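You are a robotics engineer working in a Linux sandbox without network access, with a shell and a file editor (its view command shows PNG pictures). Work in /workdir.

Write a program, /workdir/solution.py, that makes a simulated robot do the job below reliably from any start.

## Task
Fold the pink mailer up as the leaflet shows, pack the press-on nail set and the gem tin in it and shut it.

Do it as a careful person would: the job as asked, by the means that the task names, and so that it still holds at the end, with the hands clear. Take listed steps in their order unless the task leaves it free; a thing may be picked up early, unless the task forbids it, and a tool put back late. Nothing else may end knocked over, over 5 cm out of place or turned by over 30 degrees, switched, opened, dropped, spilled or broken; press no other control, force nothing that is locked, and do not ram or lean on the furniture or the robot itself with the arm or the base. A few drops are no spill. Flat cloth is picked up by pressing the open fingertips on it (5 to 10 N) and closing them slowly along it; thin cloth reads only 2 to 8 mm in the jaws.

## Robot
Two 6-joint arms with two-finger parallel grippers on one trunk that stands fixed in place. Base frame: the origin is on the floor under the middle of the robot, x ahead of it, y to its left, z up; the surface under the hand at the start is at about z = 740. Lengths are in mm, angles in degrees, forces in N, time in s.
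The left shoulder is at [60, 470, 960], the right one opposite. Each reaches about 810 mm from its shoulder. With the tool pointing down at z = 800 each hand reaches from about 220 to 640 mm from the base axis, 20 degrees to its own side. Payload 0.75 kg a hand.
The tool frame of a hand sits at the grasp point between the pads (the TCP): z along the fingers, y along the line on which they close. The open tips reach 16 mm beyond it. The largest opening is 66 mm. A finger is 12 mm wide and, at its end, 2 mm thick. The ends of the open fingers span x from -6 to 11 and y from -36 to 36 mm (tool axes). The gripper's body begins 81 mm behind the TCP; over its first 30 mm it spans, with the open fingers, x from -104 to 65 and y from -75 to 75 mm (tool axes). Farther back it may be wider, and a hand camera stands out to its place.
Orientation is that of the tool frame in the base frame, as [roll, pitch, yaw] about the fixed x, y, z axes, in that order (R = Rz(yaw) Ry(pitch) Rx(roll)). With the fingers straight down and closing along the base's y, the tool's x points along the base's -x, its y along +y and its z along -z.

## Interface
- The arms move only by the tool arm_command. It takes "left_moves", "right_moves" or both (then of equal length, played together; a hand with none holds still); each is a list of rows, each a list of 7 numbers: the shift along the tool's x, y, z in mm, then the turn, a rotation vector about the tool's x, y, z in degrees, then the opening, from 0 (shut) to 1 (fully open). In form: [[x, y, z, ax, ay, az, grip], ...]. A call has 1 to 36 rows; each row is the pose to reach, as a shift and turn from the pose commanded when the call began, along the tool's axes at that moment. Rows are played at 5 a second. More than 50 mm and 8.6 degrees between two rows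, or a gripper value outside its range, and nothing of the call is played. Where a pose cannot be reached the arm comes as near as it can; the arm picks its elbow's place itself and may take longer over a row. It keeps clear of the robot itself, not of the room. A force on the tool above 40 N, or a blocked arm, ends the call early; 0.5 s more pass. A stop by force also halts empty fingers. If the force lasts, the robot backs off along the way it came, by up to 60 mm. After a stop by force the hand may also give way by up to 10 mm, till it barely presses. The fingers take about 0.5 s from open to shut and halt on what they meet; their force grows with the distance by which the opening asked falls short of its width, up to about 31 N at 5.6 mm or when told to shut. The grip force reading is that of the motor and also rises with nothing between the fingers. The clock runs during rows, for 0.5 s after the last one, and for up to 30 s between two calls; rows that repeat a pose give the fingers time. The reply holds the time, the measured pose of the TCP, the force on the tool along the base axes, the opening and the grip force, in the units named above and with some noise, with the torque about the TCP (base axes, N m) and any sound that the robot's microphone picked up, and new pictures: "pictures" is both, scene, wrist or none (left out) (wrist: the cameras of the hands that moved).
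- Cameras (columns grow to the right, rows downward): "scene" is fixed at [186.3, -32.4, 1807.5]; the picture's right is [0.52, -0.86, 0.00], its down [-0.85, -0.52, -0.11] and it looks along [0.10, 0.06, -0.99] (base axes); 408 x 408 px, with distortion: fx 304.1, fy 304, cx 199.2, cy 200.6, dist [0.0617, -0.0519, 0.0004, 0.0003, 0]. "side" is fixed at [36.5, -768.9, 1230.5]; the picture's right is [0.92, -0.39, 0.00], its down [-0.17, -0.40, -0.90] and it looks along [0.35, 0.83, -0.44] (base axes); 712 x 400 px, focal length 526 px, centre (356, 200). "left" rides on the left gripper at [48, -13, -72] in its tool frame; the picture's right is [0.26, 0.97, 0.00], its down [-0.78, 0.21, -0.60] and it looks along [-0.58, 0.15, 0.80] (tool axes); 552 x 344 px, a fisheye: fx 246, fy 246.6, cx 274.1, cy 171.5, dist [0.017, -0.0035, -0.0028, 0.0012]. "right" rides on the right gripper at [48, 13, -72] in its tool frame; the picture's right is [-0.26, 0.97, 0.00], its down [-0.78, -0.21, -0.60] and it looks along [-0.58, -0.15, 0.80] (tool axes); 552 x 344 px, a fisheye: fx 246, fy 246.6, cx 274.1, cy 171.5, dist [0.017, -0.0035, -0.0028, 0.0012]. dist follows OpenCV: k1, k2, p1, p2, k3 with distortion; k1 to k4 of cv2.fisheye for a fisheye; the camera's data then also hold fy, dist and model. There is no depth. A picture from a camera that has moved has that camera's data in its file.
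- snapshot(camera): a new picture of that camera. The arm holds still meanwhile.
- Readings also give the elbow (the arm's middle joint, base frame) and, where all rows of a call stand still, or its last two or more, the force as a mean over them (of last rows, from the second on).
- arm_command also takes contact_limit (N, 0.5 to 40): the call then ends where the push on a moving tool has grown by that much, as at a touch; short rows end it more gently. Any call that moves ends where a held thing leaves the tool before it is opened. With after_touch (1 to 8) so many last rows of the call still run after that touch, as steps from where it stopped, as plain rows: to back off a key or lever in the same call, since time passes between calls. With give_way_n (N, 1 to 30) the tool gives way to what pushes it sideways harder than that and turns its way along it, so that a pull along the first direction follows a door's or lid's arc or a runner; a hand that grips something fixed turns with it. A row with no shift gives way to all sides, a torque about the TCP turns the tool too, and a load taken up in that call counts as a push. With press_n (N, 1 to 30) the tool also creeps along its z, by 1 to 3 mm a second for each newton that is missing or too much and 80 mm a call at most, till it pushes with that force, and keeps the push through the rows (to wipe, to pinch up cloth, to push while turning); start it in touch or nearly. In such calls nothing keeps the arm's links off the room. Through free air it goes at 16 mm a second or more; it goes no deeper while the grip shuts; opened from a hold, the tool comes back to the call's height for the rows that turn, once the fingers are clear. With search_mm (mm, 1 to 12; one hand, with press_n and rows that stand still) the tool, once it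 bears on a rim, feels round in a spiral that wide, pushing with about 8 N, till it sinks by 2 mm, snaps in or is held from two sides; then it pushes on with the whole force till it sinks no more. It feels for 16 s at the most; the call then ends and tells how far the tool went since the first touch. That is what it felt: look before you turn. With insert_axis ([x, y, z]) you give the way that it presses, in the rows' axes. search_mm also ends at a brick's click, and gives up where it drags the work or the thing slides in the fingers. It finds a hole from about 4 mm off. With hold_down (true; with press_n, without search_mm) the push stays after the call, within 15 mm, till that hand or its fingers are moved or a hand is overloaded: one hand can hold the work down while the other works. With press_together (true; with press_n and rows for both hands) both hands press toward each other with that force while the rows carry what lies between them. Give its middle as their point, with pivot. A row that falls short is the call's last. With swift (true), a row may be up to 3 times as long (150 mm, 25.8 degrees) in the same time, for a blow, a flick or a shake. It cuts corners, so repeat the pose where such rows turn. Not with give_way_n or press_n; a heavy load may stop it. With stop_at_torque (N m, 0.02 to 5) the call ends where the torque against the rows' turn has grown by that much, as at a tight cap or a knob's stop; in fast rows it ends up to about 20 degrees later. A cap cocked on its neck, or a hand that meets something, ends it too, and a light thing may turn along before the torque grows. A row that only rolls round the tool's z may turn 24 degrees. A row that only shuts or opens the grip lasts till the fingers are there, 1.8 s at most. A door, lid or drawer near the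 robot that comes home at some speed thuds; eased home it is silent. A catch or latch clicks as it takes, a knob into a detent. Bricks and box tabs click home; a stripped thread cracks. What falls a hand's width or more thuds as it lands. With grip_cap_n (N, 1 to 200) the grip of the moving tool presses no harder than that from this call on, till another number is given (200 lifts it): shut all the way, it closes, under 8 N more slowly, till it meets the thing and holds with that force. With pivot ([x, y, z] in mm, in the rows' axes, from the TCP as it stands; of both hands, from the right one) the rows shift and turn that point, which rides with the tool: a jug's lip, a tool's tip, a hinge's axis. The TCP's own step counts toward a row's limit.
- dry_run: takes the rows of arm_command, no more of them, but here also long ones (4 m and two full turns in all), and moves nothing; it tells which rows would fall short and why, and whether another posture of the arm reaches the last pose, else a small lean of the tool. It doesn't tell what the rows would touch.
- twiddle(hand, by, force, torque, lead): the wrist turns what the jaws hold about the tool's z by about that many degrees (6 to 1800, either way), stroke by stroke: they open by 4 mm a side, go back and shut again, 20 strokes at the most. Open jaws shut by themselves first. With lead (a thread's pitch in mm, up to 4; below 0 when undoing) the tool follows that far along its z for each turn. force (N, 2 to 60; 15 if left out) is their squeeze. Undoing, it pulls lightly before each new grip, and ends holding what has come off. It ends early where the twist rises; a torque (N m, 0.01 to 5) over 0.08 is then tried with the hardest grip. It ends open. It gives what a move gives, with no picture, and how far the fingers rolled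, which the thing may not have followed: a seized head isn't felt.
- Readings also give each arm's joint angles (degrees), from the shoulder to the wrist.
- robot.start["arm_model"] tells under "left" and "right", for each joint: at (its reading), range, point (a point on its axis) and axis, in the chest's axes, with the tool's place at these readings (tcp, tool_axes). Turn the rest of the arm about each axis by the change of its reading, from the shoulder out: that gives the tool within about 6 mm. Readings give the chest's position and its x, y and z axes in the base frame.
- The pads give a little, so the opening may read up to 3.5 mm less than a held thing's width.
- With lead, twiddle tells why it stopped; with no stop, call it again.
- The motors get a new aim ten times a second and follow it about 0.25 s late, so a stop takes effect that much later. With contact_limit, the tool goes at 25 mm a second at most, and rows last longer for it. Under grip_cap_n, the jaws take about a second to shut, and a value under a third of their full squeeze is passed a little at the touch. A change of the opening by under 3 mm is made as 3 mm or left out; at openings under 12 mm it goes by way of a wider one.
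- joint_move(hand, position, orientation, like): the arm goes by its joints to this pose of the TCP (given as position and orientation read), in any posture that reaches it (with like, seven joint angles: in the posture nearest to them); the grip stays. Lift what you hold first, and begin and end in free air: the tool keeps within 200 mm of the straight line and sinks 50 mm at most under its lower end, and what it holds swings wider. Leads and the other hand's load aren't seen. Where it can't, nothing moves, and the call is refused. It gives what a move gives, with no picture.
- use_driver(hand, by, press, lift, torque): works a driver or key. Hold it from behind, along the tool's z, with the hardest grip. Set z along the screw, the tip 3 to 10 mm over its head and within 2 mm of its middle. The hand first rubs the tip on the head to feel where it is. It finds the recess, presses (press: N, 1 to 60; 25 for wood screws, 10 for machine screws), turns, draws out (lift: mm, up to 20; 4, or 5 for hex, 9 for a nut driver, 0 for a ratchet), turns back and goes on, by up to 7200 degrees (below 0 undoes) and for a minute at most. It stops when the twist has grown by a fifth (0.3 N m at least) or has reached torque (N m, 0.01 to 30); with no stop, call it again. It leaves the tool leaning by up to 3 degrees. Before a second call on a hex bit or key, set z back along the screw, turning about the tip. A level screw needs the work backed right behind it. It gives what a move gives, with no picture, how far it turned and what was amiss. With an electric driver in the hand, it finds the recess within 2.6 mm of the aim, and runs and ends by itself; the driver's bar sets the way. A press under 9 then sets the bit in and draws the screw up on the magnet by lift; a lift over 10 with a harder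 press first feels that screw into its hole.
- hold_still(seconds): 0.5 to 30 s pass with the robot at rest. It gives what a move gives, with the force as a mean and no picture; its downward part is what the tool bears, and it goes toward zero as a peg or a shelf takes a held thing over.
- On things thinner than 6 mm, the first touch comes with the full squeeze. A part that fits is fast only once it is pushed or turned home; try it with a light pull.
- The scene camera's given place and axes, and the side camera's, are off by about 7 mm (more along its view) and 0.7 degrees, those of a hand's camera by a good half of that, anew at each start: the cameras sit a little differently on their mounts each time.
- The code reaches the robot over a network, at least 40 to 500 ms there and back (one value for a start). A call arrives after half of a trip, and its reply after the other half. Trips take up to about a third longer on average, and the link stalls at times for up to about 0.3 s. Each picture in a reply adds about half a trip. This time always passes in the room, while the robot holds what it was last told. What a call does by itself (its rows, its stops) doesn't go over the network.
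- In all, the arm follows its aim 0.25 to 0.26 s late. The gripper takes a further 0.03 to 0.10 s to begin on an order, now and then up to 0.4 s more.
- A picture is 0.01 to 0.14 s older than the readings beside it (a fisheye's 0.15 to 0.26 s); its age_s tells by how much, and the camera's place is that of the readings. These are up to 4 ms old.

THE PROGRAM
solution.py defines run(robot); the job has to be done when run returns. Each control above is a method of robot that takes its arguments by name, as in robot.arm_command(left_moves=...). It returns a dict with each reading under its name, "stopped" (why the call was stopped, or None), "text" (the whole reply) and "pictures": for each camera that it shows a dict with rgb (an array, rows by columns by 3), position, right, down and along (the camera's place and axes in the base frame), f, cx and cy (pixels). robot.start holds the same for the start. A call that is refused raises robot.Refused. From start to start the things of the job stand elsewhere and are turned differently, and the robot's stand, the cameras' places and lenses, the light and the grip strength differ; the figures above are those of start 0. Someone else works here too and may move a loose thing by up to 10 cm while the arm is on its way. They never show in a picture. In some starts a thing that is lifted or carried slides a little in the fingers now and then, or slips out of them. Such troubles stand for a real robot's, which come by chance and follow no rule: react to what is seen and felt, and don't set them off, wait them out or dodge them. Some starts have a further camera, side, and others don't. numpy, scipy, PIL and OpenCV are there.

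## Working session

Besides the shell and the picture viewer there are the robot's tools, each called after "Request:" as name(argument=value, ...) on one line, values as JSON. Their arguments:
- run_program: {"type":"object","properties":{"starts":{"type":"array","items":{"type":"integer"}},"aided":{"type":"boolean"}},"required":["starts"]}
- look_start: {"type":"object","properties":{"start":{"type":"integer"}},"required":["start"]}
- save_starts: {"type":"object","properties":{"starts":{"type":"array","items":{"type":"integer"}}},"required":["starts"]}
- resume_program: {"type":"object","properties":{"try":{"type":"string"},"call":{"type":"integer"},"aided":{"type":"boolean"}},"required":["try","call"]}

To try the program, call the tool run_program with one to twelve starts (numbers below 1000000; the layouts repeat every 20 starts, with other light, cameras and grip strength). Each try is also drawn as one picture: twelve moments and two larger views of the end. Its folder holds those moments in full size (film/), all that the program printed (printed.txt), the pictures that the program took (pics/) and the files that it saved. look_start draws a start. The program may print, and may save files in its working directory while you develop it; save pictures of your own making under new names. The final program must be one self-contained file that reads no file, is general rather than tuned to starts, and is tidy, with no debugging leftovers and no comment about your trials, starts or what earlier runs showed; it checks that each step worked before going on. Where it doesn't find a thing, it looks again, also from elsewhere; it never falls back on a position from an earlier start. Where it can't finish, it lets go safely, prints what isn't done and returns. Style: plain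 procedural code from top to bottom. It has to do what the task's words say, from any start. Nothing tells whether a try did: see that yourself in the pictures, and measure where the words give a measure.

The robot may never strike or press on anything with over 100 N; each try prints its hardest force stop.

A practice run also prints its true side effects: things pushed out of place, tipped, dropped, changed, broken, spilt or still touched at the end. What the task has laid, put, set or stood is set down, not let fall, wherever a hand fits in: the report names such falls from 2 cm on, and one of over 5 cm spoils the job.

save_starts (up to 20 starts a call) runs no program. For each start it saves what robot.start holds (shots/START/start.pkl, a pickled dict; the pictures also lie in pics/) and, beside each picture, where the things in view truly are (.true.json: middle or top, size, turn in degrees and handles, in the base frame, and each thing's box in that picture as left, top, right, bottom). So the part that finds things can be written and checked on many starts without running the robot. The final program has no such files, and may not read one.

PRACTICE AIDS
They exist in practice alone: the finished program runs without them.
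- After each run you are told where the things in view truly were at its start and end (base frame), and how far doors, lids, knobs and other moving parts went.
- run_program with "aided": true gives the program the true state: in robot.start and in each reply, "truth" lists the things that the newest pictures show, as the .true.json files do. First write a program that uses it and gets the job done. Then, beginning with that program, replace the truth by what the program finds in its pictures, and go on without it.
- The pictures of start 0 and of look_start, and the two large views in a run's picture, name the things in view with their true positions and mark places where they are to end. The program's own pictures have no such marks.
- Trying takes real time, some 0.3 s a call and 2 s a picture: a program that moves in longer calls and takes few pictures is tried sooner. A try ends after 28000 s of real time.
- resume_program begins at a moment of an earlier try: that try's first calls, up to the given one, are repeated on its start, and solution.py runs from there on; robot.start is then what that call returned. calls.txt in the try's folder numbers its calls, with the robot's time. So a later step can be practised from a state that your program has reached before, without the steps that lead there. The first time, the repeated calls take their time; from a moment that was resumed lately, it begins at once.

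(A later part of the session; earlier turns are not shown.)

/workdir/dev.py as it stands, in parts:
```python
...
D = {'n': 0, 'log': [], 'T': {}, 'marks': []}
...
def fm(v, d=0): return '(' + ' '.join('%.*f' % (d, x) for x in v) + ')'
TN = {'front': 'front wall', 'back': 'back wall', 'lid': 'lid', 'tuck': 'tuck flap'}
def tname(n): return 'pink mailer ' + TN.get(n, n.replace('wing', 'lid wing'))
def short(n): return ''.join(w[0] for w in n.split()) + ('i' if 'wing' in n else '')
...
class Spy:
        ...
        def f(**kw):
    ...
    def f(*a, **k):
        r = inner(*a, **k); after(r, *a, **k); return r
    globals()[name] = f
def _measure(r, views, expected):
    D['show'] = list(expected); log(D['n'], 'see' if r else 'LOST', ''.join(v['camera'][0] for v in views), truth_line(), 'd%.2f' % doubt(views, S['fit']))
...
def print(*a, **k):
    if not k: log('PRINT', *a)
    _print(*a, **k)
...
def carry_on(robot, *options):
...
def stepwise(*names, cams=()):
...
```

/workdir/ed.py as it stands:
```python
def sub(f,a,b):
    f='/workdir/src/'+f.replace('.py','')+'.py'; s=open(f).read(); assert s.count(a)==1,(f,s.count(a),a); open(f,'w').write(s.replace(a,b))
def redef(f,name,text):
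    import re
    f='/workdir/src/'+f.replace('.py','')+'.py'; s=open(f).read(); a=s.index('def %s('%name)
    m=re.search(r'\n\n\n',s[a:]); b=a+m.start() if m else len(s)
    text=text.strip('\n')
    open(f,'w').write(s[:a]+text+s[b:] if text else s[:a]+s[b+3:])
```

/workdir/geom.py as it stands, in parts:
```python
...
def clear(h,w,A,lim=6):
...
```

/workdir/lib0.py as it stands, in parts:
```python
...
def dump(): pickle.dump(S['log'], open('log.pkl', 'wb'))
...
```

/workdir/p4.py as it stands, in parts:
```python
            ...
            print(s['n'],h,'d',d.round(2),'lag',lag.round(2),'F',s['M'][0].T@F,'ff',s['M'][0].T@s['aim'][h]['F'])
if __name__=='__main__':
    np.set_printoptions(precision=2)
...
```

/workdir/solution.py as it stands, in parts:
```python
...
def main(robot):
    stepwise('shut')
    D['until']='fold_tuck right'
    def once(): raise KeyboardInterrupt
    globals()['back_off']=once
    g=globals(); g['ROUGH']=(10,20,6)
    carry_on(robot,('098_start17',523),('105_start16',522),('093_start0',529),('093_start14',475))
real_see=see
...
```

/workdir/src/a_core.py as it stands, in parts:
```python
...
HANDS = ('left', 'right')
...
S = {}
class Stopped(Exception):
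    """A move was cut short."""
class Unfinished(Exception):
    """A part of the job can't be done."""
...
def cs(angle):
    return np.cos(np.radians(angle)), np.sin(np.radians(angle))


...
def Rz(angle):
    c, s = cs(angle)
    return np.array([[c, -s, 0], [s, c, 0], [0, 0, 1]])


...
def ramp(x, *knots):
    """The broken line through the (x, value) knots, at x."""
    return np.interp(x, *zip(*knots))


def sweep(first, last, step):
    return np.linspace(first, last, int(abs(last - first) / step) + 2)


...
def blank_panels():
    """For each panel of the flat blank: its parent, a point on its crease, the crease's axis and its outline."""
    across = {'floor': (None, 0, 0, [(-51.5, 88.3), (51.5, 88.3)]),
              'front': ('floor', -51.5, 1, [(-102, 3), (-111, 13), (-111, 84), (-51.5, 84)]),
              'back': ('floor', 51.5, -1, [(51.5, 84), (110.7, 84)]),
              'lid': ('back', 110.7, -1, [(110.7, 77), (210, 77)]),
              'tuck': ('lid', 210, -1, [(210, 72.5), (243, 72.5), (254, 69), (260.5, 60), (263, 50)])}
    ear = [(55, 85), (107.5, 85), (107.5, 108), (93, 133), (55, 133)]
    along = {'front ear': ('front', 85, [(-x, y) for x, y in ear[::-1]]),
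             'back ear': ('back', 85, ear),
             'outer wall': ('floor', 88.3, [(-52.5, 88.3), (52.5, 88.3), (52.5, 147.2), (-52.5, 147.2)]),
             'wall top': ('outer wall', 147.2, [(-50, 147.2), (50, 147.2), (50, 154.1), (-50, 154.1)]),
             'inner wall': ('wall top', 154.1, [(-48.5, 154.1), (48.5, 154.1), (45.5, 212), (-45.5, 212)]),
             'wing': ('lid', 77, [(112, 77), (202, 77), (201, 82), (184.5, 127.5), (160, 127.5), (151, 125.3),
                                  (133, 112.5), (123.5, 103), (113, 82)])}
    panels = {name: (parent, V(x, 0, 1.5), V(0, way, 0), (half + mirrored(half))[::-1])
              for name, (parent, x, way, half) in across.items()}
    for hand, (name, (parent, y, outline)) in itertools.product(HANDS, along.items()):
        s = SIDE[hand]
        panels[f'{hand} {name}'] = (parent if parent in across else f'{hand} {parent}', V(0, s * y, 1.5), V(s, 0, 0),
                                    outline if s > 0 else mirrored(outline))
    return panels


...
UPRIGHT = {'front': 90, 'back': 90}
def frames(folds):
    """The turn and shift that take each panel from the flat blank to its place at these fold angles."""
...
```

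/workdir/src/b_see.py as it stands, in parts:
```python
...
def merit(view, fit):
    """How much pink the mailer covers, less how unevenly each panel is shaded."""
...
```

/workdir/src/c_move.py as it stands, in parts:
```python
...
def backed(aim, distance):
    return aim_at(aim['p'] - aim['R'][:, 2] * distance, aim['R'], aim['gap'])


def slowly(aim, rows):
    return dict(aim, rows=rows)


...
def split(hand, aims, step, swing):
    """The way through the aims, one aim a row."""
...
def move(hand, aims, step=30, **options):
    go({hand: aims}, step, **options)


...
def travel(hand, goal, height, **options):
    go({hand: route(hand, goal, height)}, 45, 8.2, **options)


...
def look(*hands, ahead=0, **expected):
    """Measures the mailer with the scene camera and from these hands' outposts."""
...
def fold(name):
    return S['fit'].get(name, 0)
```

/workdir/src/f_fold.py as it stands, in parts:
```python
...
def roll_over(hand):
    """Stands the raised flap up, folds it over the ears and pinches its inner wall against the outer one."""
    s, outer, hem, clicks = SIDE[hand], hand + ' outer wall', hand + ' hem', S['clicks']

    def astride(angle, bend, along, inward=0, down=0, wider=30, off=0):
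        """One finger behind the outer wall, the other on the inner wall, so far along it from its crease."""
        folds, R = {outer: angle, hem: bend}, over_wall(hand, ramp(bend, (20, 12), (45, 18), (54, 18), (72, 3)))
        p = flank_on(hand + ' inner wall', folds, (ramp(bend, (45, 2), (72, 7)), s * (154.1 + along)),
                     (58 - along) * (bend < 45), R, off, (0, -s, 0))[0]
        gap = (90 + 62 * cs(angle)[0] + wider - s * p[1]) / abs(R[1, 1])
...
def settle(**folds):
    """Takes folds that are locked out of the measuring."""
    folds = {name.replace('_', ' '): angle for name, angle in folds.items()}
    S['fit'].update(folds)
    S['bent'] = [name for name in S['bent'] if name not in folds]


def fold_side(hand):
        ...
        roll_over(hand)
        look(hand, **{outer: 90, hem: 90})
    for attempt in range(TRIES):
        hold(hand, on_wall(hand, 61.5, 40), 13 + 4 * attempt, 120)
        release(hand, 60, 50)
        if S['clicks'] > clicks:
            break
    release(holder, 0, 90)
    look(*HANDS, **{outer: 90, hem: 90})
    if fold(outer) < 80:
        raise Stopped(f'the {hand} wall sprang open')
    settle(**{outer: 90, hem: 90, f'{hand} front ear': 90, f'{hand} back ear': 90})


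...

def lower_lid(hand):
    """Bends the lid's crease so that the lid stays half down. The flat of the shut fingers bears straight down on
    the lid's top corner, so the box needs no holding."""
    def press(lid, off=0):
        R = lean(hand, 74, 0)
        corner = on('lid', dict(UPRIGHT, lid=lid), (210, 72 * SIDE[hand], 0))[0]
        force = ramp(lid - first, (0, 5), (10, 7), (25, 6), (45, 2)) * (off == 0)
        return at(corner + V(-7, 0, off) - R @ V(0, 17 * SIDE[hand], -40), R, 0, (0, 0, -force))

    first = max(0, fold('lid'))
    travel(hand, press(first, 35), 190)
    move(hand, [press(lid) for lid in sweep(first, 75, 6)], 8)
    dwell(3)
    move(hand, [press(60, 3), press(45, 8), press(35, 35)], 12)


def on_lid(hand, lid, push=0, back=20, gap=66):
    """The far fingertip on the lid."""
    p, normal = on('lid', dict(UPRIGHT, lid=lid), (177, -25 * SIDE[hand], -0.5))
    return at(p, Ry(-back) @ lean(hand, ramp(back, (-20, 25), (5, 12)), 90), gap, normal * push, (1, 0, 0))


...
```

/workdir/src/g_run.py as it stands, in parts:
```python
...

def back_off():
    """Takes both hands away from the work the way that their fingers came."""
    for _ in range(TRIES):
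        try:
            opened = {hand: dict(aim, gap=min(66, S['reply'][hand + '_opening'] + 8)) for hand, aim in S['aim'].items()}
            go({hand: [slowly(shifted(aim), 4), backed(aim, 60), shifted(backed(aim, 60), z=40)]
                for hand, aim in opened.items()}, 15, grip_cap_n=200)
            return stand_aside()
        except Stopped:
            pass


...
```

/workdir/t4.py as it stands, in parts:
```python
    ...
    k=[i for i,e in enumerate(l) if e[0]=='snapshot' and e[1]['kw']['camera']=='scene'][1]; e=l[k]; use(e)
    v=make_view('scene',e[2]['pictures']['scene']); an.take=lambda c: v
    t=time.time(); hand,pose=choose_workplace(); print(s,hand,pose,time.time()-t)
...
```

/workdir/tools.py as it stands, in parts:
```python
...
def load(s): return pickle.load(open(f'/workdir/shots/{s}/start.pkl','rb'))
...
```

```bash
cd /workdir && ./lw 107 1 80 | sed -E 's/ (f|b)=(89|90|91) / /g' | cut -c1-150
```

```text
resume 105_start16 522
522 ## shut right t=1373
530 see slr (393 0 1)e(-5.5 -0.9 -0.5) d0.01
532 w R(42 -27 201) e(-1 2 1) F(-10 -6 2) L(-1 240 136) e(-0 0 1) F(6 -3 -2) | t=70 | (399 1 741) 1.0 
534 w R(44 -26 165) e(-0 3 -0) F(-1 -1 8) L(-2 240 136) e(-0 0 1) F(6 -2 -1) | t=98 | (399 1 742) 1.0 
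536 w R(34 -26 165) e(0 3 0) F(8 5 3) L(-2 240 136) e(-0 0 1) F(6 -2 -2) | l=5 t=92 | (399 1 741) 1.0 
538 w R(25 -26 163) e(1 3 -0) F(7 5 4) L(-2 240 136) e(-1 0 1) F(5 -4 -2) | l=10 t=87 | (399 1 741) 1.0 
540 w R(17 -26 162) e(2 3 1) F(7 5 3) L(-2 240 136) e(-1 0 1) F(6 -2 -2) | l=14 t=83 | (399 1 741) 1.0 
542 w R(6 -26 158) e(1 3 0) F(7 5 2) L(-2 240 136) e(-1 0 1) F(4 -1 -2) | l=21 t=77 | (399 1 741) 1.0 
544 w R(-2 -27 152) e(1 2 -1) F(7 4 1) L(-2 240 136) e(-1 0 1) F(4 -2 -2) | l=28 t=74 | (399 1 741) 1.0 
546 w R(-10 -27 146) e(1 2 -1) F(7 6 -1) L(-2 240 136) e(-1 0 1) F(4 -3 -1) | l=33 t=70 | (399 1 741) 1.0 
548 w R(-16 -27 142) e(3 1 -0) F(6 4 -1) L(-2 240 136) e(-1 0 1) F(5 -2 -1) | l=38 t=70 | (399 1 742) 1.0 
550 w R(-21 -28 139) e(5 1 3) F(3 2 6) L(-2 240 136) e(-1 0 1) F(4 -3 -2) | l=40 t=70 | (397 -1 741) 0.0 
552 w R(-31 -28 129) e(2 1 1) F(1 -0 6) L(-2 240 136) e(-1 0 1) F(4 -1 -2) | l=49 t=70 | (398 0 741) 0.0 
554 w R(-37 -28 121) e(2 1 1) F(1 1 6) L(-2 240 136) e(-1 0 1) F(3 -2 -1) | l=54 t=70 | (398 0 741) 0.0 
556 w R(-43 -27 112) e(1 2 0) F(2 1 4) L(-2 240 136) e(-1 0 1) F(4 -2 -1) | l=61 t=70 | (398 0 741) 0.0 
558 w R(-47 -27 102) e(1 2 -0) F(1 1 5) L(-2 240 136) e(-1 0 1) F(4 -1 -2) | l=67 t=70 | (399 1 741) 0.0 
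560 w R(-49 -27 93) e(2 2 -0) F(1 1 6) L(-2 240 136) e(-1 0 1) F(3 -2 -2) | l=73 t=70 | (399 0 741) 0.0 
563 w R(-38 -29 119) e(3 0 -1) F(-1 -1 -6) L(-3 240 137) e(-1 -0 2) F(3 -1 -0) | l=56 t=70 | (398 0 741) 0.0 
565 w R(-23 -29 142) e(1 -0 -3) F(-2 -1 -7) L(-3 240 137) e(-1 -0 2) F(2 -1 -2) | l=42 t=70 | (398 0 741) 0.0 
567 w R(-9 -29 179) e(2 0 -4) F(1 2 -6) L(-3 240 137) e(-1 -0 2) F(2 -1 0) | l=42 t=70 | (398 0 741) 0.0 
569 w R(1 -240 136) e(1 0 1) F(10 5 -2) L(-2 240 137) e(-2 -0 2) F(-1 1 -1) | l=42 t=70 | (398 0 741) 0.0 
572 see slr (393 -1 -0)e(-5.0 -1.0 -0.0) l=43/42 d0.01
574 w R(4 -239 136) e(1 0 1) F(7 3 -1) L(69 126 48) e(-2 -4 1) F(-10 4 5) | l=42 t=70 | (398 0 741) 0.0 
576 w R(3 -239 136) e(0 0 1) F(7 3 -2) L(70 28 47) e(-0 -2 0) F(-11 7 5) | l=42 t=70 | (398 0 741) 0.0 
578 w R(3 -239 136) e(0 0 1) F(7 4 -2) L(59 30 42) e(0 -0 -5) F(14 -6 -7) | l=42 t=70 | (398 0 741) 0.0 
580 w R(6 12 157) e(0 2 -2) F(-17 -14 -3) L(59 30 42) e(0 -0 -5) F(12 -6 -7) | l=42 t=70 | (398 0 741) 0.0 
582 w R(-10 27 123) e(-0 2 -9) F(6 5 2) L(59 30 42) e(0 -0 -5) F(10 -5 -7) | l=42 t=70 | (398 0 741) 0.0 
584 w R(-20 25 112) e(1 0 -8) F(14 15 -2) L(58 30 43) e(-0 -0 -4) F(10 -4 -6) | l=46 t=70 | (396 0 741) 0.0 
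586 w R(-22 26 109) e(-2 1 -8) F(13 13 -2) L(58 30 43) e(-0 -0 -4) F(9 -5 -6) | l=47 t=70 | (396 0 741) 1.0 
588 w R(-21 26 107) e(-2 1 -8) F(11 15 -0) L(58 30 43) e(-0 -0 -4) F(10 -4 -5) | l=50 t=73 | (399 -1 741) 0.0 
590 w R(-20 26 103) e(-2 1 -8) F(11 14 -1) L(59 30 43) e(0 -0 -4) F(9 -4 -5) | l=51 t=82 | (399 -1 741) 0.0 
592 w R(-18 26 101) e(-3 1 -8) F(9 15 -0) L(59 30 43) e(1 -0 -4) F(8 -3 -5) | l=52 t=93 | (400 -1 741) 0.0 
594 w R(-15 26 101) e(-2 1 -7) F(8 15 -1) L(61 30 44) e(2 0 -3) F(9 -3 -6) | l=52 t=104 | (401 0 742) 0.0 
596 w R(-11 26 101) e(-1 1 -5) F(6 13 1) L(62 31 44) e(4 1 -3) F(8 -3 -4) | l=52 t=114 | (403 0 742) 1.0 
598 w R(-11 26 102) e(-1 1 -5) F(5 13 -0) L(63 31 44) e(4 1 -3) F(7 -4 -5) | l=52 t=114 | (403 0 742) 1.0 
600 w R(-13 25 96) e(0 0 -5) F(5 14 -0) L(63 32 44) e(4 2 -3) F(9 -3 -5) | l=57 t=115 | (404 -1 742) 1.0 
602 w R(-16 25 89) e(2 -0 -5) F(4 13 -1) L(63 32 45) e(5 2 -2) F(8 -3 -4) | l=62 t=114 | (404 -1 741) 2.0 
604 w R(-18 24 84) e(2 -1 -4) F(4 12 -1) L(64 32 45) e(5 2 -2) F(7 -3 -4) | l=66 t=113 | (405 -1 741) 2.0 
606 w R(-20 24 80) e(3 -1 -2) F(1 8 1) L(64 32 45) e(5 2 -2) F(8 -3 -5) | l=69 t=113 | (405 -1 741) 2.0 
608 w R(-21 25 76) e(3 0 1) F(-1 3 5) L(64 32 45) e(6 2 -2) F(8 -3 -4) | l=72 t=113 | (406 -1 741) 2.0 
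610 w R(-27 22 74) e(3 -3 -3) F(-4 -7 1) L(61 31 44) e(2 1 -3) F(13 -5 -7) | l=72 t=102 | (403 -2 741) 3.0 
612 w R(-39 22 72) e(3 -3 -4) F(-6 -10 3) L(59 30 44) e(1 -0 -3) F(11 -6 -6) | l=72 t=102 | (402 -2 741) 3.0 
614 w R(-39 22 62) e(4 -3 -7) F(5 7 1) L(59 30 44) e(1 -0 -3) F(11 -6 -6) | l=79 t=99 | (401 -2 741) 3.0 
616 w R(-39 22 61) e(4 -3 -7) F(6 7 2) L(75 31 47) e(2 1 0) F(-12 6 4) | l=79 t=99 | (401 -2 741) 3.0 
618 w R(-40 22 61) e(3 -3 -8) F(5 6 1) L(73 150 45) e(-0 0 -2) F(11 -3 -7) | l=80 t=98 | (401 -2 741) 3.0 
620 w R(-40 22 59) e(4 -3 -4) F(1 1 6) L(73 150 45) e(-1 0 -2) F(9 -2 -7) | l=82 t=97 | (401 -2 741) 3.0 
622 w R(-41 22 53) e(5 -3 -4) F(2 0 6) L(73 150 45) e(-1 0 -2) F(9 -3 -6) | l=86 t=93 | (401 -2 741) 3.0 
624 w R(-41 22 48) e(5 -3 -3) F(2 1 6) L(73 150 45) e(-1 0 -2) F(8 -3 -6) | l=91 t=88 | (401 -2 741) 3.0 
626 w R(-41 22 47) e(5 -3 -4) F(-0 1 15) L(73 150 45) e(-1 0 -2) F(8 -2 -7) | l=92 t=88 | (401 -2 741) 3.0 
629 w R(-40 23 47) e(6 -2 -3) F(2 3 5) L(73 151 46) e(-1 1 -1) F(6 -1 -4) | l=92 t=88 | (402 -1 741) 3.0 
631 w R(-53 22 64) e(3 -3 -6) F(6 11 -4) L(73 151 46) e(-0 1 -1) F(6 -1 -5) | l=92 t=88 | (401 -2 741) 3.0 
633 w R(-52 -36 107) e(4 -1 -3) F(6 11 -3) L(73 151 47) e(-0 1 -0) F(6 -1 -5) | l=92 t=88 | (401 -2 741) 3.0 
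635 w R(0 -239 136) e(0 1 1) F(-8 -3 -0) L(0 240 135) e(0 0 0) F(9 -4 -1) | l=92 t=88 | (401 -2 741) 3.0 
638 see slr (396 -2 3)e(-4.8 0.5 0.3) l=96/92 t=89/88 lwi=96/91 rwi=100/92 d0.00
PRINT The mailer is folded, packed and shut.
```

```bash
cd /workdir && python - <<'E'
from ed import *
redef('f_fold','lead_tuck_in','''
def lead_tuck_in(hand):
    """Pinches the lid's front corner, high enough for the tuck flap to clear the front wall, and leads the flap in."""
    def pinch(lid, tuck):
        aim = on_lid(hand, lid, 1, max(-12, lid + tuck / 2 - 90), min(66, 66 * cs(tuck / 2)[0] + 2.5))
        normal = Rz(fold('yaw')) @ frames(dict(UPRIGHT, lid=lid, tuck=tuck))['tuck'][0][:, 2]
        return dict(aim, force=aim['force'] + normal * ramp(tuck, (70, 0), (115, 3)))

    rest, slack = np.clip(fold('lid'), 41, 58), np.clip(fold('tuck'), 55, 85) - 12
    travel(hand, backed(pinch(rest - 12, slack), 35), 150)
    move(hand, [pinch(rest - 12, slack)], 15)
    move(hand, [*[pinch(ramp(tuck, (75, rest - 2), (100, 40)), tuck) for tuck in sweep(slack, 119, 11)],
                *[pinch(lid, 119) for lid in sweep(40, 69, 6)],
                slowly(on_lid(hand, 70, 2.5, 24, 43), 3), slowly(on_lid(hand, 71, 3, 15), 3), on_lid(hand, 75, 3)], 8)
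''')
E
cat > ev.py <<'E'
# ev.py srcdir tag [filter-substring-of-expected] : re-measure all captured looks
import pickle,glob,sys,copy,numpy as np
from multiprocessing import Pool
g={}; exec(''.join(open(f).read() for f in sorted(glob.glob(sys.argv[1]+'/*.py'))),g); S=g['S']
TN={'front':'front wall','back':'back wall','lid':'lid','tuck':'tuck flap'}
def true(T,n):
    if 'hem' in n:
        a=[T.get('pink mailer '+n.replace('hem',k)) for k in('wall top','inner wall')]
        return np.mean([t['now'] for t in a]) if all(a) else None
    t=T.get('pink mailer '+TN.get(n,n.replace('wing','lid wing'))); return t and t['now']
def one(f):
    out=[]
    for d in pickle.load(open(f,'rb')):
        if not d['expected'] or len(sys.argv)>3 and not any(w in n for n in d['expected'] for w in sys.argv[3].split(',')): continue
        S.clear(); S.update(copy.deepcopy(d['S']))
        for n in S['bent']:
            t=true(d['T'],n)
            if n not in d['expected'] and t is not None and abs(S['fit'][n]-t)>30: S['fit'][n]=t
        ex={k:v for k,v in d['expected'].items()}
        ok=g['measure']([g['make_view'](c,p) for c,p in d['pics']],ex)
        out.append((f[3:-4],d['n'],''.join(c[0] for c,_ in d['pics']),ok,{n:(e,S['fit'].get(n,0),true(d['T'],n)) for n,e in ex.items()}))
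    return out
if __name__=='__main__':
    r=sum(Pool(2).map(one,sorted(glob.glob('ds/*.pkl')),1),[])
    pickle.dump(r,open('ev_%s.pkl'%sys.argv[2],'wb'))
E
cat > evs.py <<'E'
import pickle,sys,re,collections,numpy as np
r=pickle.load(open('ev_%s.pkl'%sys.argv[1],'rb')); G=collections.defaultdict(list)
for run,n,c,ok,d in r:
    if not ok: print('LOST',run,n)
    for k,(e,m,t) in d.items():
        if t is None: continue
        key=(re.sub('left |right ','',k),int(e) if isinstance(e,int) else 'x','/'.join(sorted(re.sub('left |right ','',x)[:7] for x in d if x!=k))[:24])
        G[key].append((m-t,m,t,run.replace('_start','_'),n))
for k,v in sorted(G.items(),key=str):
    e=np.array([x[0] for x in v]); t=np.array([x[2] for x in v])
    print(k,len(v),'true %.0f..%.0f'%(t.min(),t.max()),'err %.0f/%.0f/%.0f'%tuple(np.percentile(e,(5,50,95))),*['%s@%d:%.0f/%.0f'%(x[3],x[4],x[1],x[2]) for x in v if abs(x[0])>16][:4], '(%d)'%np.sum(abs(e)>16))
E
time OMP_NUM_THREADS=1 OPENBLAS_NUM_THREADS=1 timeout 570 python ev.py src_bak_104 base && python evs.py base
```

```text
('back ear', -30, 'back/back ea/front') 32 true -39..-30 err 1/2/34 098_19@174:-5/-38 098_3@221:-2/-39 098_6@193:-4/-38 105_33@185:-3/-37 (4)
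('back ear', 96, 'back') 32 true 100..101 err -9/-7/-5 (0)
('back', 16, 'front') 18 true 4..18 err -0/-0/0 (0)
('back', 18, 'front') 16 true 15..19 err -0/-0/0 (0)
('back', 44, 'lid') 16 true 40..42 err -2/-1/-1 (0)
('back', 72, 'back ea') 32 true 71..80 err -2/-1/-0 (0)
('back', 89, 'lid') 14 true 88..90 err -1/-1/0 (0)
('back', 92, 'back ea/back ea/front') 16 true 94..98 err -0/0/1 (0)
('front ear', -20, 'front/front e') 74 true -42..-10 err -3/1/10 105_22@177:4/-17 105_22@177:116/-17 105_37@147:56/-12 (3)
('front ear', 96, 'front') 31 true 96..101 err -9/-4/-0 (0)
('front', 0, 'back') 18 true 0..18 err -1/-1/-0 (0)
('front', 14, 'back') 16 true 9..16 err -2/-1/-0 (0)
('front', 72, 'back/back ea/back ea') 16 true 70..80 err 0/1/1 (0)
('front', 72, 'front e') 31 true 71..82 err -1/1/2 (0)
('front', 89, '') 16 true 87..89 err -1/-0/1 (0)
('front', 89, 'front e/front e') 37 true 86..96 err -0/0/9 105_37@147:110/87 (1)
('hem', 'x', 'outer w') 32 true 5..8 err -2/0/5 (0)
('hem', 14, 'outer w') 50 true -1..16 err -3/-2/3 (0)
('hem', 90, 'outer w') 64 true 90..90 err -17/-14/3 098_1@309:72/90 098_1@350:73/90 098_18@320:72/90 098_18@373:73/90 (11)
('lid', 0, 'back') 14 true -0..1 err 1/2/2 (0)
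('lid', 0, 'tuck') 15 true -1..1 err -3/-1/3 (0)
('lid', 0, 'wing') 30 true -1..3 err -1/1/2 (0)
('lid', 3, 'back') 16 true 1..6 err 1/2/2 (0)
('lid', 44, '') 15 true 40..44 err 1/1/2 (0)
('lid', 90, 'tuck/wing/wing') 18 true 53..92 err -6/1/5 (0)
('outer wall', 'x', 'hem') 32 true 33..85 err -52/-23/1 098_1@330:39/82 098_16@367:38/83 098_17@355:37/83 098_18@349:40/85 (16)
('outer wall', 34, 'hem') 50 true -0..85 err -50/-1/3 098_1@324:36/82 098_16@361:36/83 098_17@349:35/83 098_18@343:39/85 (16)
('outer wall', 90, 'hem') 64 true 90..90 err -7/-3/-0 (0)
('tuck', 62, 'lid') 15 true 64..71 err -3/0/2 (0)
('tuck', 89, 'lid/wing/wing') 18 true 63..88 err -5/1/5 098_17@566:108/88 (1)
('wing', 86, 'lid') 30 true 87..93 err 0/2/5 (0)
('wing', 91, 'lid/tuck/wing') 36 true 89..93 err -1/8/32 105_16@550:123/91 105_16@550:124/92 105_16@578:120/91 105_16@578:124/92 (8)
real	2m5.485s
user	4m4.596s
sys	0m1.476s
```

```bash
cd /workdir && python - <<'E'
from ed import *
redef('b_see','scan','''
def scan(views, name, expected):
    """Sets a fold to the angle that fits the pictures best, leaning to the expected one. An ear, which is small and
    often hidden, is not taken to be farther in than it has been pushed."""
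    angles = range(-60, int(expected) + 9, 4) if 'ear' in name else range(0, 97, 4)
    S['fit'][name] = max([expected, *angles], key=lambda angle: sum(
        merit(view, {**S['fit'], name: angle}) for view in views) - abs(angle - expected))
''')
E
OMP_NUM_THREADS=1 OPENBLAS_NUM_THREADS=1 timeout 570 python ev.py src new && python evs.py new | cut -c1-170
```

```text
('back ear', -30, 'back/back ea/front') 32 true -39..-30 err 1/2/9 (0)
('back ear', 96, 'back') 32 true 100..101 err -9/-7/-5 (0)
('back', 16, 'front') 18 true 4..18 err -0/-0/0 (0)
('back', 18, 'front') 16 true 15..19 err -0/-0/0 (0)
('back', 44, 'lid') 16 true 40..42 err -2/-1/-1 (0)
('back', 72, 'back ea') 32 true 71..80 err -2/-1/-0 (0)
('back', 89, 'lid') 14 true 88..90 err -1/-1/0 (0)
('back', 92, 'back ea/back ea/front') 16 true 94..98 err -0/0/1 (0)
('front ear', -20, 'front/front e') 74 true -42..-10 err -1/1/2 (0)
('front ear', 96, 'front') 31 true 96..101 err -9/-4/-0 (0)
('front', 0, 'back') 18 true 0..18 err -1/-1/-0 (0)
('front', 14, 'back') 16 true 9..16 err -2/-1/-0 (0)
('front', 72, 'back/back ea/back ea') 16 true 70..80 err 0/1/1 (0)
('front', 72, 'front e') 31 true 71..82 err -1/1/2 (0)
('front', 89, '') 16 true 87..89 err -1/-0/1 (0)
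('front', 89, 'front e/front e') 37 true 86..96 err -0/0/1 (0)
('hem', 'x', 'outer w') 32 true 5..8 err -2/0/5 (0)
('hem', 14, 'outer w') 50 true -1..16 err -3/-2/3 (0)
('hem', 90, 'outer w') 64 true 90..90 err -17/-14/3 098_1@309:72/90 098_1@350:73/90 098_18@320:72/90 098_18@373:73/90 (10)
('lid', 0, 'back') 14 true -0..1 err 1/2/2 (0)
('lid', 0, 'tuck') 15 true -1..1 err -3/-1/3 (0)
('lid', 0, 'wing') 30 true -1..3 err -1/1/2 (0)
('lid', 3, 'back') 16 true 1..6 err 1/2/2 (0)
('lid', 44, '') 15 true 40..44 err 1/1/2 (0)
('lid', 90, 'tuck/wing/wing') 18 true 53..92 err -6/1/5 (0)
('outer wall', 'x', 'hem') 32 true 33..85 err -52/-23/1 098_1@330:39/82 098_16@367:38/83 098_17@355:37/83 098_18@349:40/85 (16)
('outer wall', 34, 'hem') 50 true -0..85 err -50/-1/3 098_1@324:36/82 098_16@361:36/83 098_17@349:35/83 098_18@343:39/85 (16)
('outer wall', 90, 'hem') 64 true 90..90 err -7/-3/-0 (0)
('tuck', 62, 'lid') 15 true 64..71 err -3/0/2 (0)
('tuck', 89, 'lid/wing/wing') 18 true 63..88 err -5/1/2 (0)
('wing', 86, 'lid') 30 true 87..93 err -1/2/5 (0)
('wing', 91, 'lid/tuck/wing') 36 true 89..93 err -1/4/7 098_17@566:70/90 (1)
```

```bash
cd /workdir && cat > ev2.py <<'E'
# would the checks notice a failed fold?  use the pictures of the look before
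import sys; sys.argv=['x','src','t']
from ev import *
def two(f):
    out=[]; D=pickle.load(open(f,'rb'))
    for a,d in zip(D,D[1:]):
        ex=d['expected']; key=None
        for n,e in ex.items():
            if (('ear' in n and e==96) or (n=='tuck' and e==62) or ('wing' in n and e==86) or (n=='lid' and e in(44,90)) or ('outer' in n and e in (34,90) and isinstance(e,int) and len(d['pics'])==2)): key=n; break
        if key and len(a['pics'])==len(d['pics']) and a['pics'][-1][0]==d['pics'][-1][0]:
            S.clear(); S.update(copy.deepcopy(d['S']))
            ok=g['measure']([g['make_view'](c,p) for c,p in a['pics']],dict(ex))
            out.append(('fail '+key.replace('left ','').replace('right ','')+str(ex[key]),f[3:-4],d['n'],ok,S['fit'][key],true(a['T'],key)))
        o=[n for n,e in ex.items() if 'outer' in n and e==90]
        if o and len(d['pics'])==3:
            h=o[0].split()[0]; S.clear(); S.update(copy.deepcopy(d['S']))
            ok=g['measure']([g['make_view'](c,p) for c,p in d['pics']],{**ex,h+' front ear':90,h+' back ear':90})
            for w in('front','back'): out.append(('stray '+w,f[3:-4],d['n'],ok,S['fit'][h+' '+w+' ear'],true(d['T'],h+' '+w+' ear')))
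    return out
if __name__=='__main__':
    r=sum(Pool(2).map(two,sorted(glob.glob('ds/*.pkl')),1),[])
    for k in sorted({x[0] for x in r}):
        v=[x for x in r if x[0]==k]; print(k,len(v),'lost',sum(not x[3] for x in v),' '.join('%.0f/%.0f'%(x[4],x[5] or 0) for x in sorted(v,key=lambda x:-abs(x[4]-(x[5] or 0)))[:10]))
E
OMP_NUM_THREADS=1 OPENBLAS_NUM_THREADS=1 timeout 570 python ev2.py
```

```text
fail back ear96 32 lost 0 -36/-39 -33/-36 -37/-39 -36/-38 -37/-39 -35/-37 -35/-37 -34/-36 -36/-38 -35/-37
fail front ear96 31 lost 0 -34/-37 -27/-29 -25/-27 -39/-41 -24/-26 -21/-23 -31/-33 -21/-23 -39/-41 -27/-29
fail lid44 15 lost 0 1/-1 1/-1 1/-1 1/-1 1/-1 1/-1 1/0 0/-1 0/-1 0/-1
fail lid90 11 lost 0 42/41 43/41 43/41 43/42 54/53 42/41 43/42 43/42 54/53 42/41
fail outer wall34 50 lost 0 4/0 4/0 5/1 4/0 4/0 4/0 3/0 3/0 3/0 3/0
fail outer wall90 32 lost 0 34/84 35/84 34/82 35/83 36/83 37/83 38/83 37/82 37/83 41/85
fail tuck62 15 lost 0 17/1 16/1 16/1 12/0 6/1 -3/1 -2/1 4/1 -1/1 -1/1
fail wing86 30 lost 0 6/1 4/-1 4/-1 4/-1 4/-1 6/1 4/-1 4/-0 3/-1 3/-1
stray back 32 lost 0 79/90 79/89 80/89 80/90 80/89 80/89 81/90 82/90 82/90 82/89
stray front 32 lost 0 80/90 80/90 81/90 81/90 82/90 82/90 82/89 82/89 83/90 84/90
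```

```bash
cd /workdir && python - <<'E'
from ed import *
sub('f_fold',"""    look(*HANDS, **{outer: 90, hem: 90})
    if fold(outer) < 80:
        raise Stopped(f'the {hand} wall sprang open')
    settle(**{outer: 90, hem: 90, f'{hand} front ear': 90, f'{hand} back ear': 90})""","""    locked = dict.fromkeys((outer, hem, f'{hand} front ear', f'{hand} back ear'), 90)
    look(*HANDS, **locked)
    if fold(outer) < 80:
        raise Stopped(f'the {hand} wall sprang open')
    if min(map(fold, locked)) < 30:
        raise Unfinished(f'the {hand} wall is not closed over its ears')
    S['fit'].update(locked)
    S['bent'] = [name for name in S['bent'] if name not in locked]""")
redef('f_fold','settle','')
E
grep -n settle src/*.py
cat > x2.py <<'E'
def main(robot):
    import inspect
    s=open('/workdir/src/f_fold.py').read(); a=s.index('def lower_lid'); exec(s[a:s.index('\n\n\n',a)].replace('sweep(first, 75, 6)','sweep(first, 88, 6)').replace("press(60, 3), press(45, 8)","press(70, 3), press(55, 8)"),globals())
    stepwise('lead_tuck_in')
    D['until']='fold_tuck right'
    def once(): raise KeyboardInterrupt
    globals()['back_off']=once
    g=globals(); g['ROUGH']=(25,20,6)
    carry_on(robot,('098_start17',523),('105_start16',522),('093_start0',529),('093_start14',475))
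real_see=see
def see(tag='',*c):
    D['hands']=['right']; real_see(tag,*c)
E
./mk x2.py
```

```text
(no output)
```

Request:
resume_program(try="105_start16", call=522, aided=true)

```text
start 16: the program ran to its end; ended at 1456 s after 58 calls; force stops 0; side effects: none; picture: runs/108_start16/film.png
truly, at the start (base frame, mm): pink mailer middle [375.0, 3.0, 741.0], turned -62.0 degrees; press-on nail set middle [318.0, -299.0, 748.0], turned -7.0 degrees; pink mailer inside top [379.0, 5.0, 743.0], turned -62.0 degrees; gem tin middle [308.0, 363.0, 748.0], turned -86.0 degrees; pink mailer left back ear middle [396.0, 135.0, 741.0], turned to 0.0 degrees (shut 90.0, open 0.0); pink mailer left wall top middle [305.0, 136.0, 741.0], turned to -0.0 degrees (shut 90.0, open 0.0); pink mailer left inner wall middle [290.0, 165.0, 741.0], turned to -0.0 degrees (shut 90.0, open 0.0); pink mailer left lid wing middle [472.0, 164.0, 741.0], turned to 0.0 degrees (shut 90.0, open 0.0); pink mailer left outer wall middle [320.0, 107.0, 741.0], turned to -0.0 degrees (shut 90.0, open 0.0); pink mailer back wall middle [447.0, 40.0, 741.0], turned to -0.0 degrees (shut 90.0, open 0.0); pink mailer front wall middle [304.0, -35.0, 741.0], turned to 0.0 degrees (shut 90.0, open 0.0); pink mailer left front ear middle [255.0, 61.0, 741.0], turned to -0.0 degrees (shut 90.0, open 0.0); pink mailer lid middle [517.0, 77.0, 741.0], turned to -0.0 degrees (shut 90.0, open 0.0); pink mailer right front ear middle [354.0, -129.0, 741.0], turned to -0.0 degrees (shut 90.0, open 0.0); pink mailer tuck flap middle [584.0, 112.0, 741.0], turned to -0.0 degrees (shut 90.0, open 0.0); pink mailer right outer wall middle [430.0, -102.0, 741.0], turned to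 -0.0 degrees (shut 90.0, open 0.0)
truly, at the end (base frame, mm): pink mailer middle [415.0, 5.0, 741.0], turned -82.0 degrees; gem tin middle [408.0, 41.0, 752.0], turned -138.0 degrees; purple towel middle [618.0, 564.0, 763.0], its own corners [[540.0, 628.0, 743.0], [612.0, 511.0, 742.0], [729.0, 507.0, 743.0], [583.0, 646.0, 751.0]], 25% lying open; pink mailer left wall top middle [403.0, 89.0, 800.0], turned to 94.2 degrees (shut 90.0, open 0.0); pink mailer right wall top middle [427.0, -79.0, 800.0], turned to 94.1 degrees (shut 90.0, open 0.0); pink mailer left outer wall middle [403.0, 93.0, 771.0], turned to 89.6 degrees (shut 90.0, open 0.0); pink mailer left inner wall middle [404.0, 86.0, 771.0], turned to 85.1 degrees (shut 90.0, open 0.0); pink mailer right outer wall middle [427.0, -83.0, 771.0], turned to 89.6 degrees (shut 90.0, open 0.0); pink mailer left lid wing middle [406.0, 81.0, 777.0], turned to 90.7 degrees (shut 90.0, open 0.0); pink mailer right inner wall middle [426.0, -75.0, 771.0], turned to 85.2 degrees (shut 90.0, open 0.0); pink mailer right lid wing middle [427.0, -70.0, 777.0], turned to 92.1 degrees (shut 90.0, open 0.0); pink mailer lid middle [415.0, 5.0, 798.0], turned to 91.5 degrees (shut 90.0, open 0.0); pink mailer back wall middle [466.0, 12.0, 771.0], turned to 91.2 degrees (shut 90.0, open 0.0); pink mailer front wall middle [364.0, -2.0, 771.0], turned to 89.3 degrees (shut 90.0, open 0.0); pink mailer tuck flap middle [367.0, -2.0, 770.0], turned to 88.1 degrees (shut 90.0, open 0.0)
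truly, parts that move: pink mailer left back ear turns from 90 (shut) to 0 (open) degrees: 0 at the start, 0 to 0 on the way, 0 at the end; pink mailer left wall top turns from 90 (shut) to 0 (open) degrees: -0 at the start, -0 to 94.2 on the way, 94.2 at the end; pink mailer left inner wall turns from 90 (shut) to 0 (open) degrees: -0 at the start, -0 to 85.1 on the way, 85.1 at the end; pink mailer left lid wing turns from 90 (shut) to 0 (open) degrees: 0 at the start, 0 to 90.8 on the way, 90.7 at the end; pink mailer left outer wall turns from 90 (shut) to 0 (open) degrees: -0 at the start, -0 to 89.6 on the way, 89.6 at the end; pink mailer back wall turns from 90 (shut) to 0 (open) degrees: -0 at the start, -0 to 91.3 on the way, 91.2 at the end; pink mailer front wall turns from 90 (shut) to 0 (open) degrees: 0 at the start, 0 to 91 on the way, 89.3 at the end; pink mailer left front ear turns from 90 (shut) to 0 (open) degrees: -0 at the start, -0 to -0 on the way, -0 at the end
The mailer is folded, packed and shut.
```

```bash
cd /workdir && ./lw 108 1 80 | cut -c1-130
```

```text
resume 105_start16 522
522 ## shut right t=1373
530 see slr (408 4 3)e(-5.2 -1.0 -0.5) f=87/91 l=51/50 d0.02
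534 w R(-13 14 150) e(1 1 -2) F(-14 -15 -2) | l=50 t=56 | (413 5 741) 3.0 
536 w R(-20 26 117) e(1 1 -3) F(1 0 3) | l=50 t=56 | (413 5 741) 3.0 
538 w R(-27 24 104) e(2 -1 -8) F(16 16 -2) | l=52 t=60 | (412 5 741) 3.0 
540 w R(-27 24 104) e(0 -1 -8) F(-0 -0 -1) | l=53 t=61 | (411 5 741) 3.0 
542 w R(-27 26 101) e(-1 1 -8) F(14 14 -2) | l=54 t=67 | (411 6 741) 3.0 
544 w R(-26 26 98) e(-1 1 -9) F(12 14 -1) | l=57 t=70 | (414 5 741) 3.0 
546 w R(-20 27 109) e(-1 2 -1) F(-8 -9 0) | l=51 t=75 | (414 6 741) 3.0 
548 w R(-17 27 108) e(-3 2 -5) F(-14 -14 1) | l=50 t=87 | (414 6 742) 3.0 
550 w R(-13 27 103) e(-3 2 -9) F(9 12 1) | l=52 t=103 | (416 6 742) 3.0 
552 w R(-8 26 104) e(-1 1 -6) F(8 13 1) | l=54 t=113 | (417 6 744) 3.0 3
554 w R(-8 26 104) e(-1 1 -6) F(8 14 0) | l=54 t=113 | (417 6 744) 3.0 3
556 w R(-13 26 97) e(-1 1 -7) F(7 14 -1) | l=57 t=114 | (420 6 742) 4.0 
558 w R(-16 24 91) e(0 -1 -6) F(6 13 -2) | l=62 t=113 | (420 6 742) 5.0 
560 w R(-18 24 84) e(1 -1 -6) F(4 12 -3) | l=67 t=112 | (421 5 741) 5.0 
562 w R(-20 24 78) e(2 -1 -5) F(3 13 -3) | l=72 t=112 | (421 5 741) 5.0 
564 w R(-20 25 76) e(3 -0 1) F(-1 2 6) | l=74 t=110 | (422 6 741) 6.0 
566 w R(-28 21 71) e(2 -4 -5) F(-6 -11 2) | l=75 t=101 | (418 5 741) 8.0 
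568 w R(-41 21 70) e(2 -4 -6) F(-7 -10 3) | l=75 t=101 | (417 5 741) 8.0 
570 w R(-41 20 58) e(2 -5 -11) F(8 11 -2) | l=83 t=96 | (415 5 741) 8.0 
579 see slr (410 5 8)e(-4.9 0.0 -0.2) l=96/92 t=89/88 lwi=96/91 rwi=96/92 d0.00
PRINT The mailer is folded, packed and shut.
```

```bash
cd /workdir && ./mk && cp -r src src_bak_109 && tail -2 solution.py
```

```text
            finally: D['watch'] = None; g['move'] = keep
        globals()[name] = f; f.__name__ = name
```

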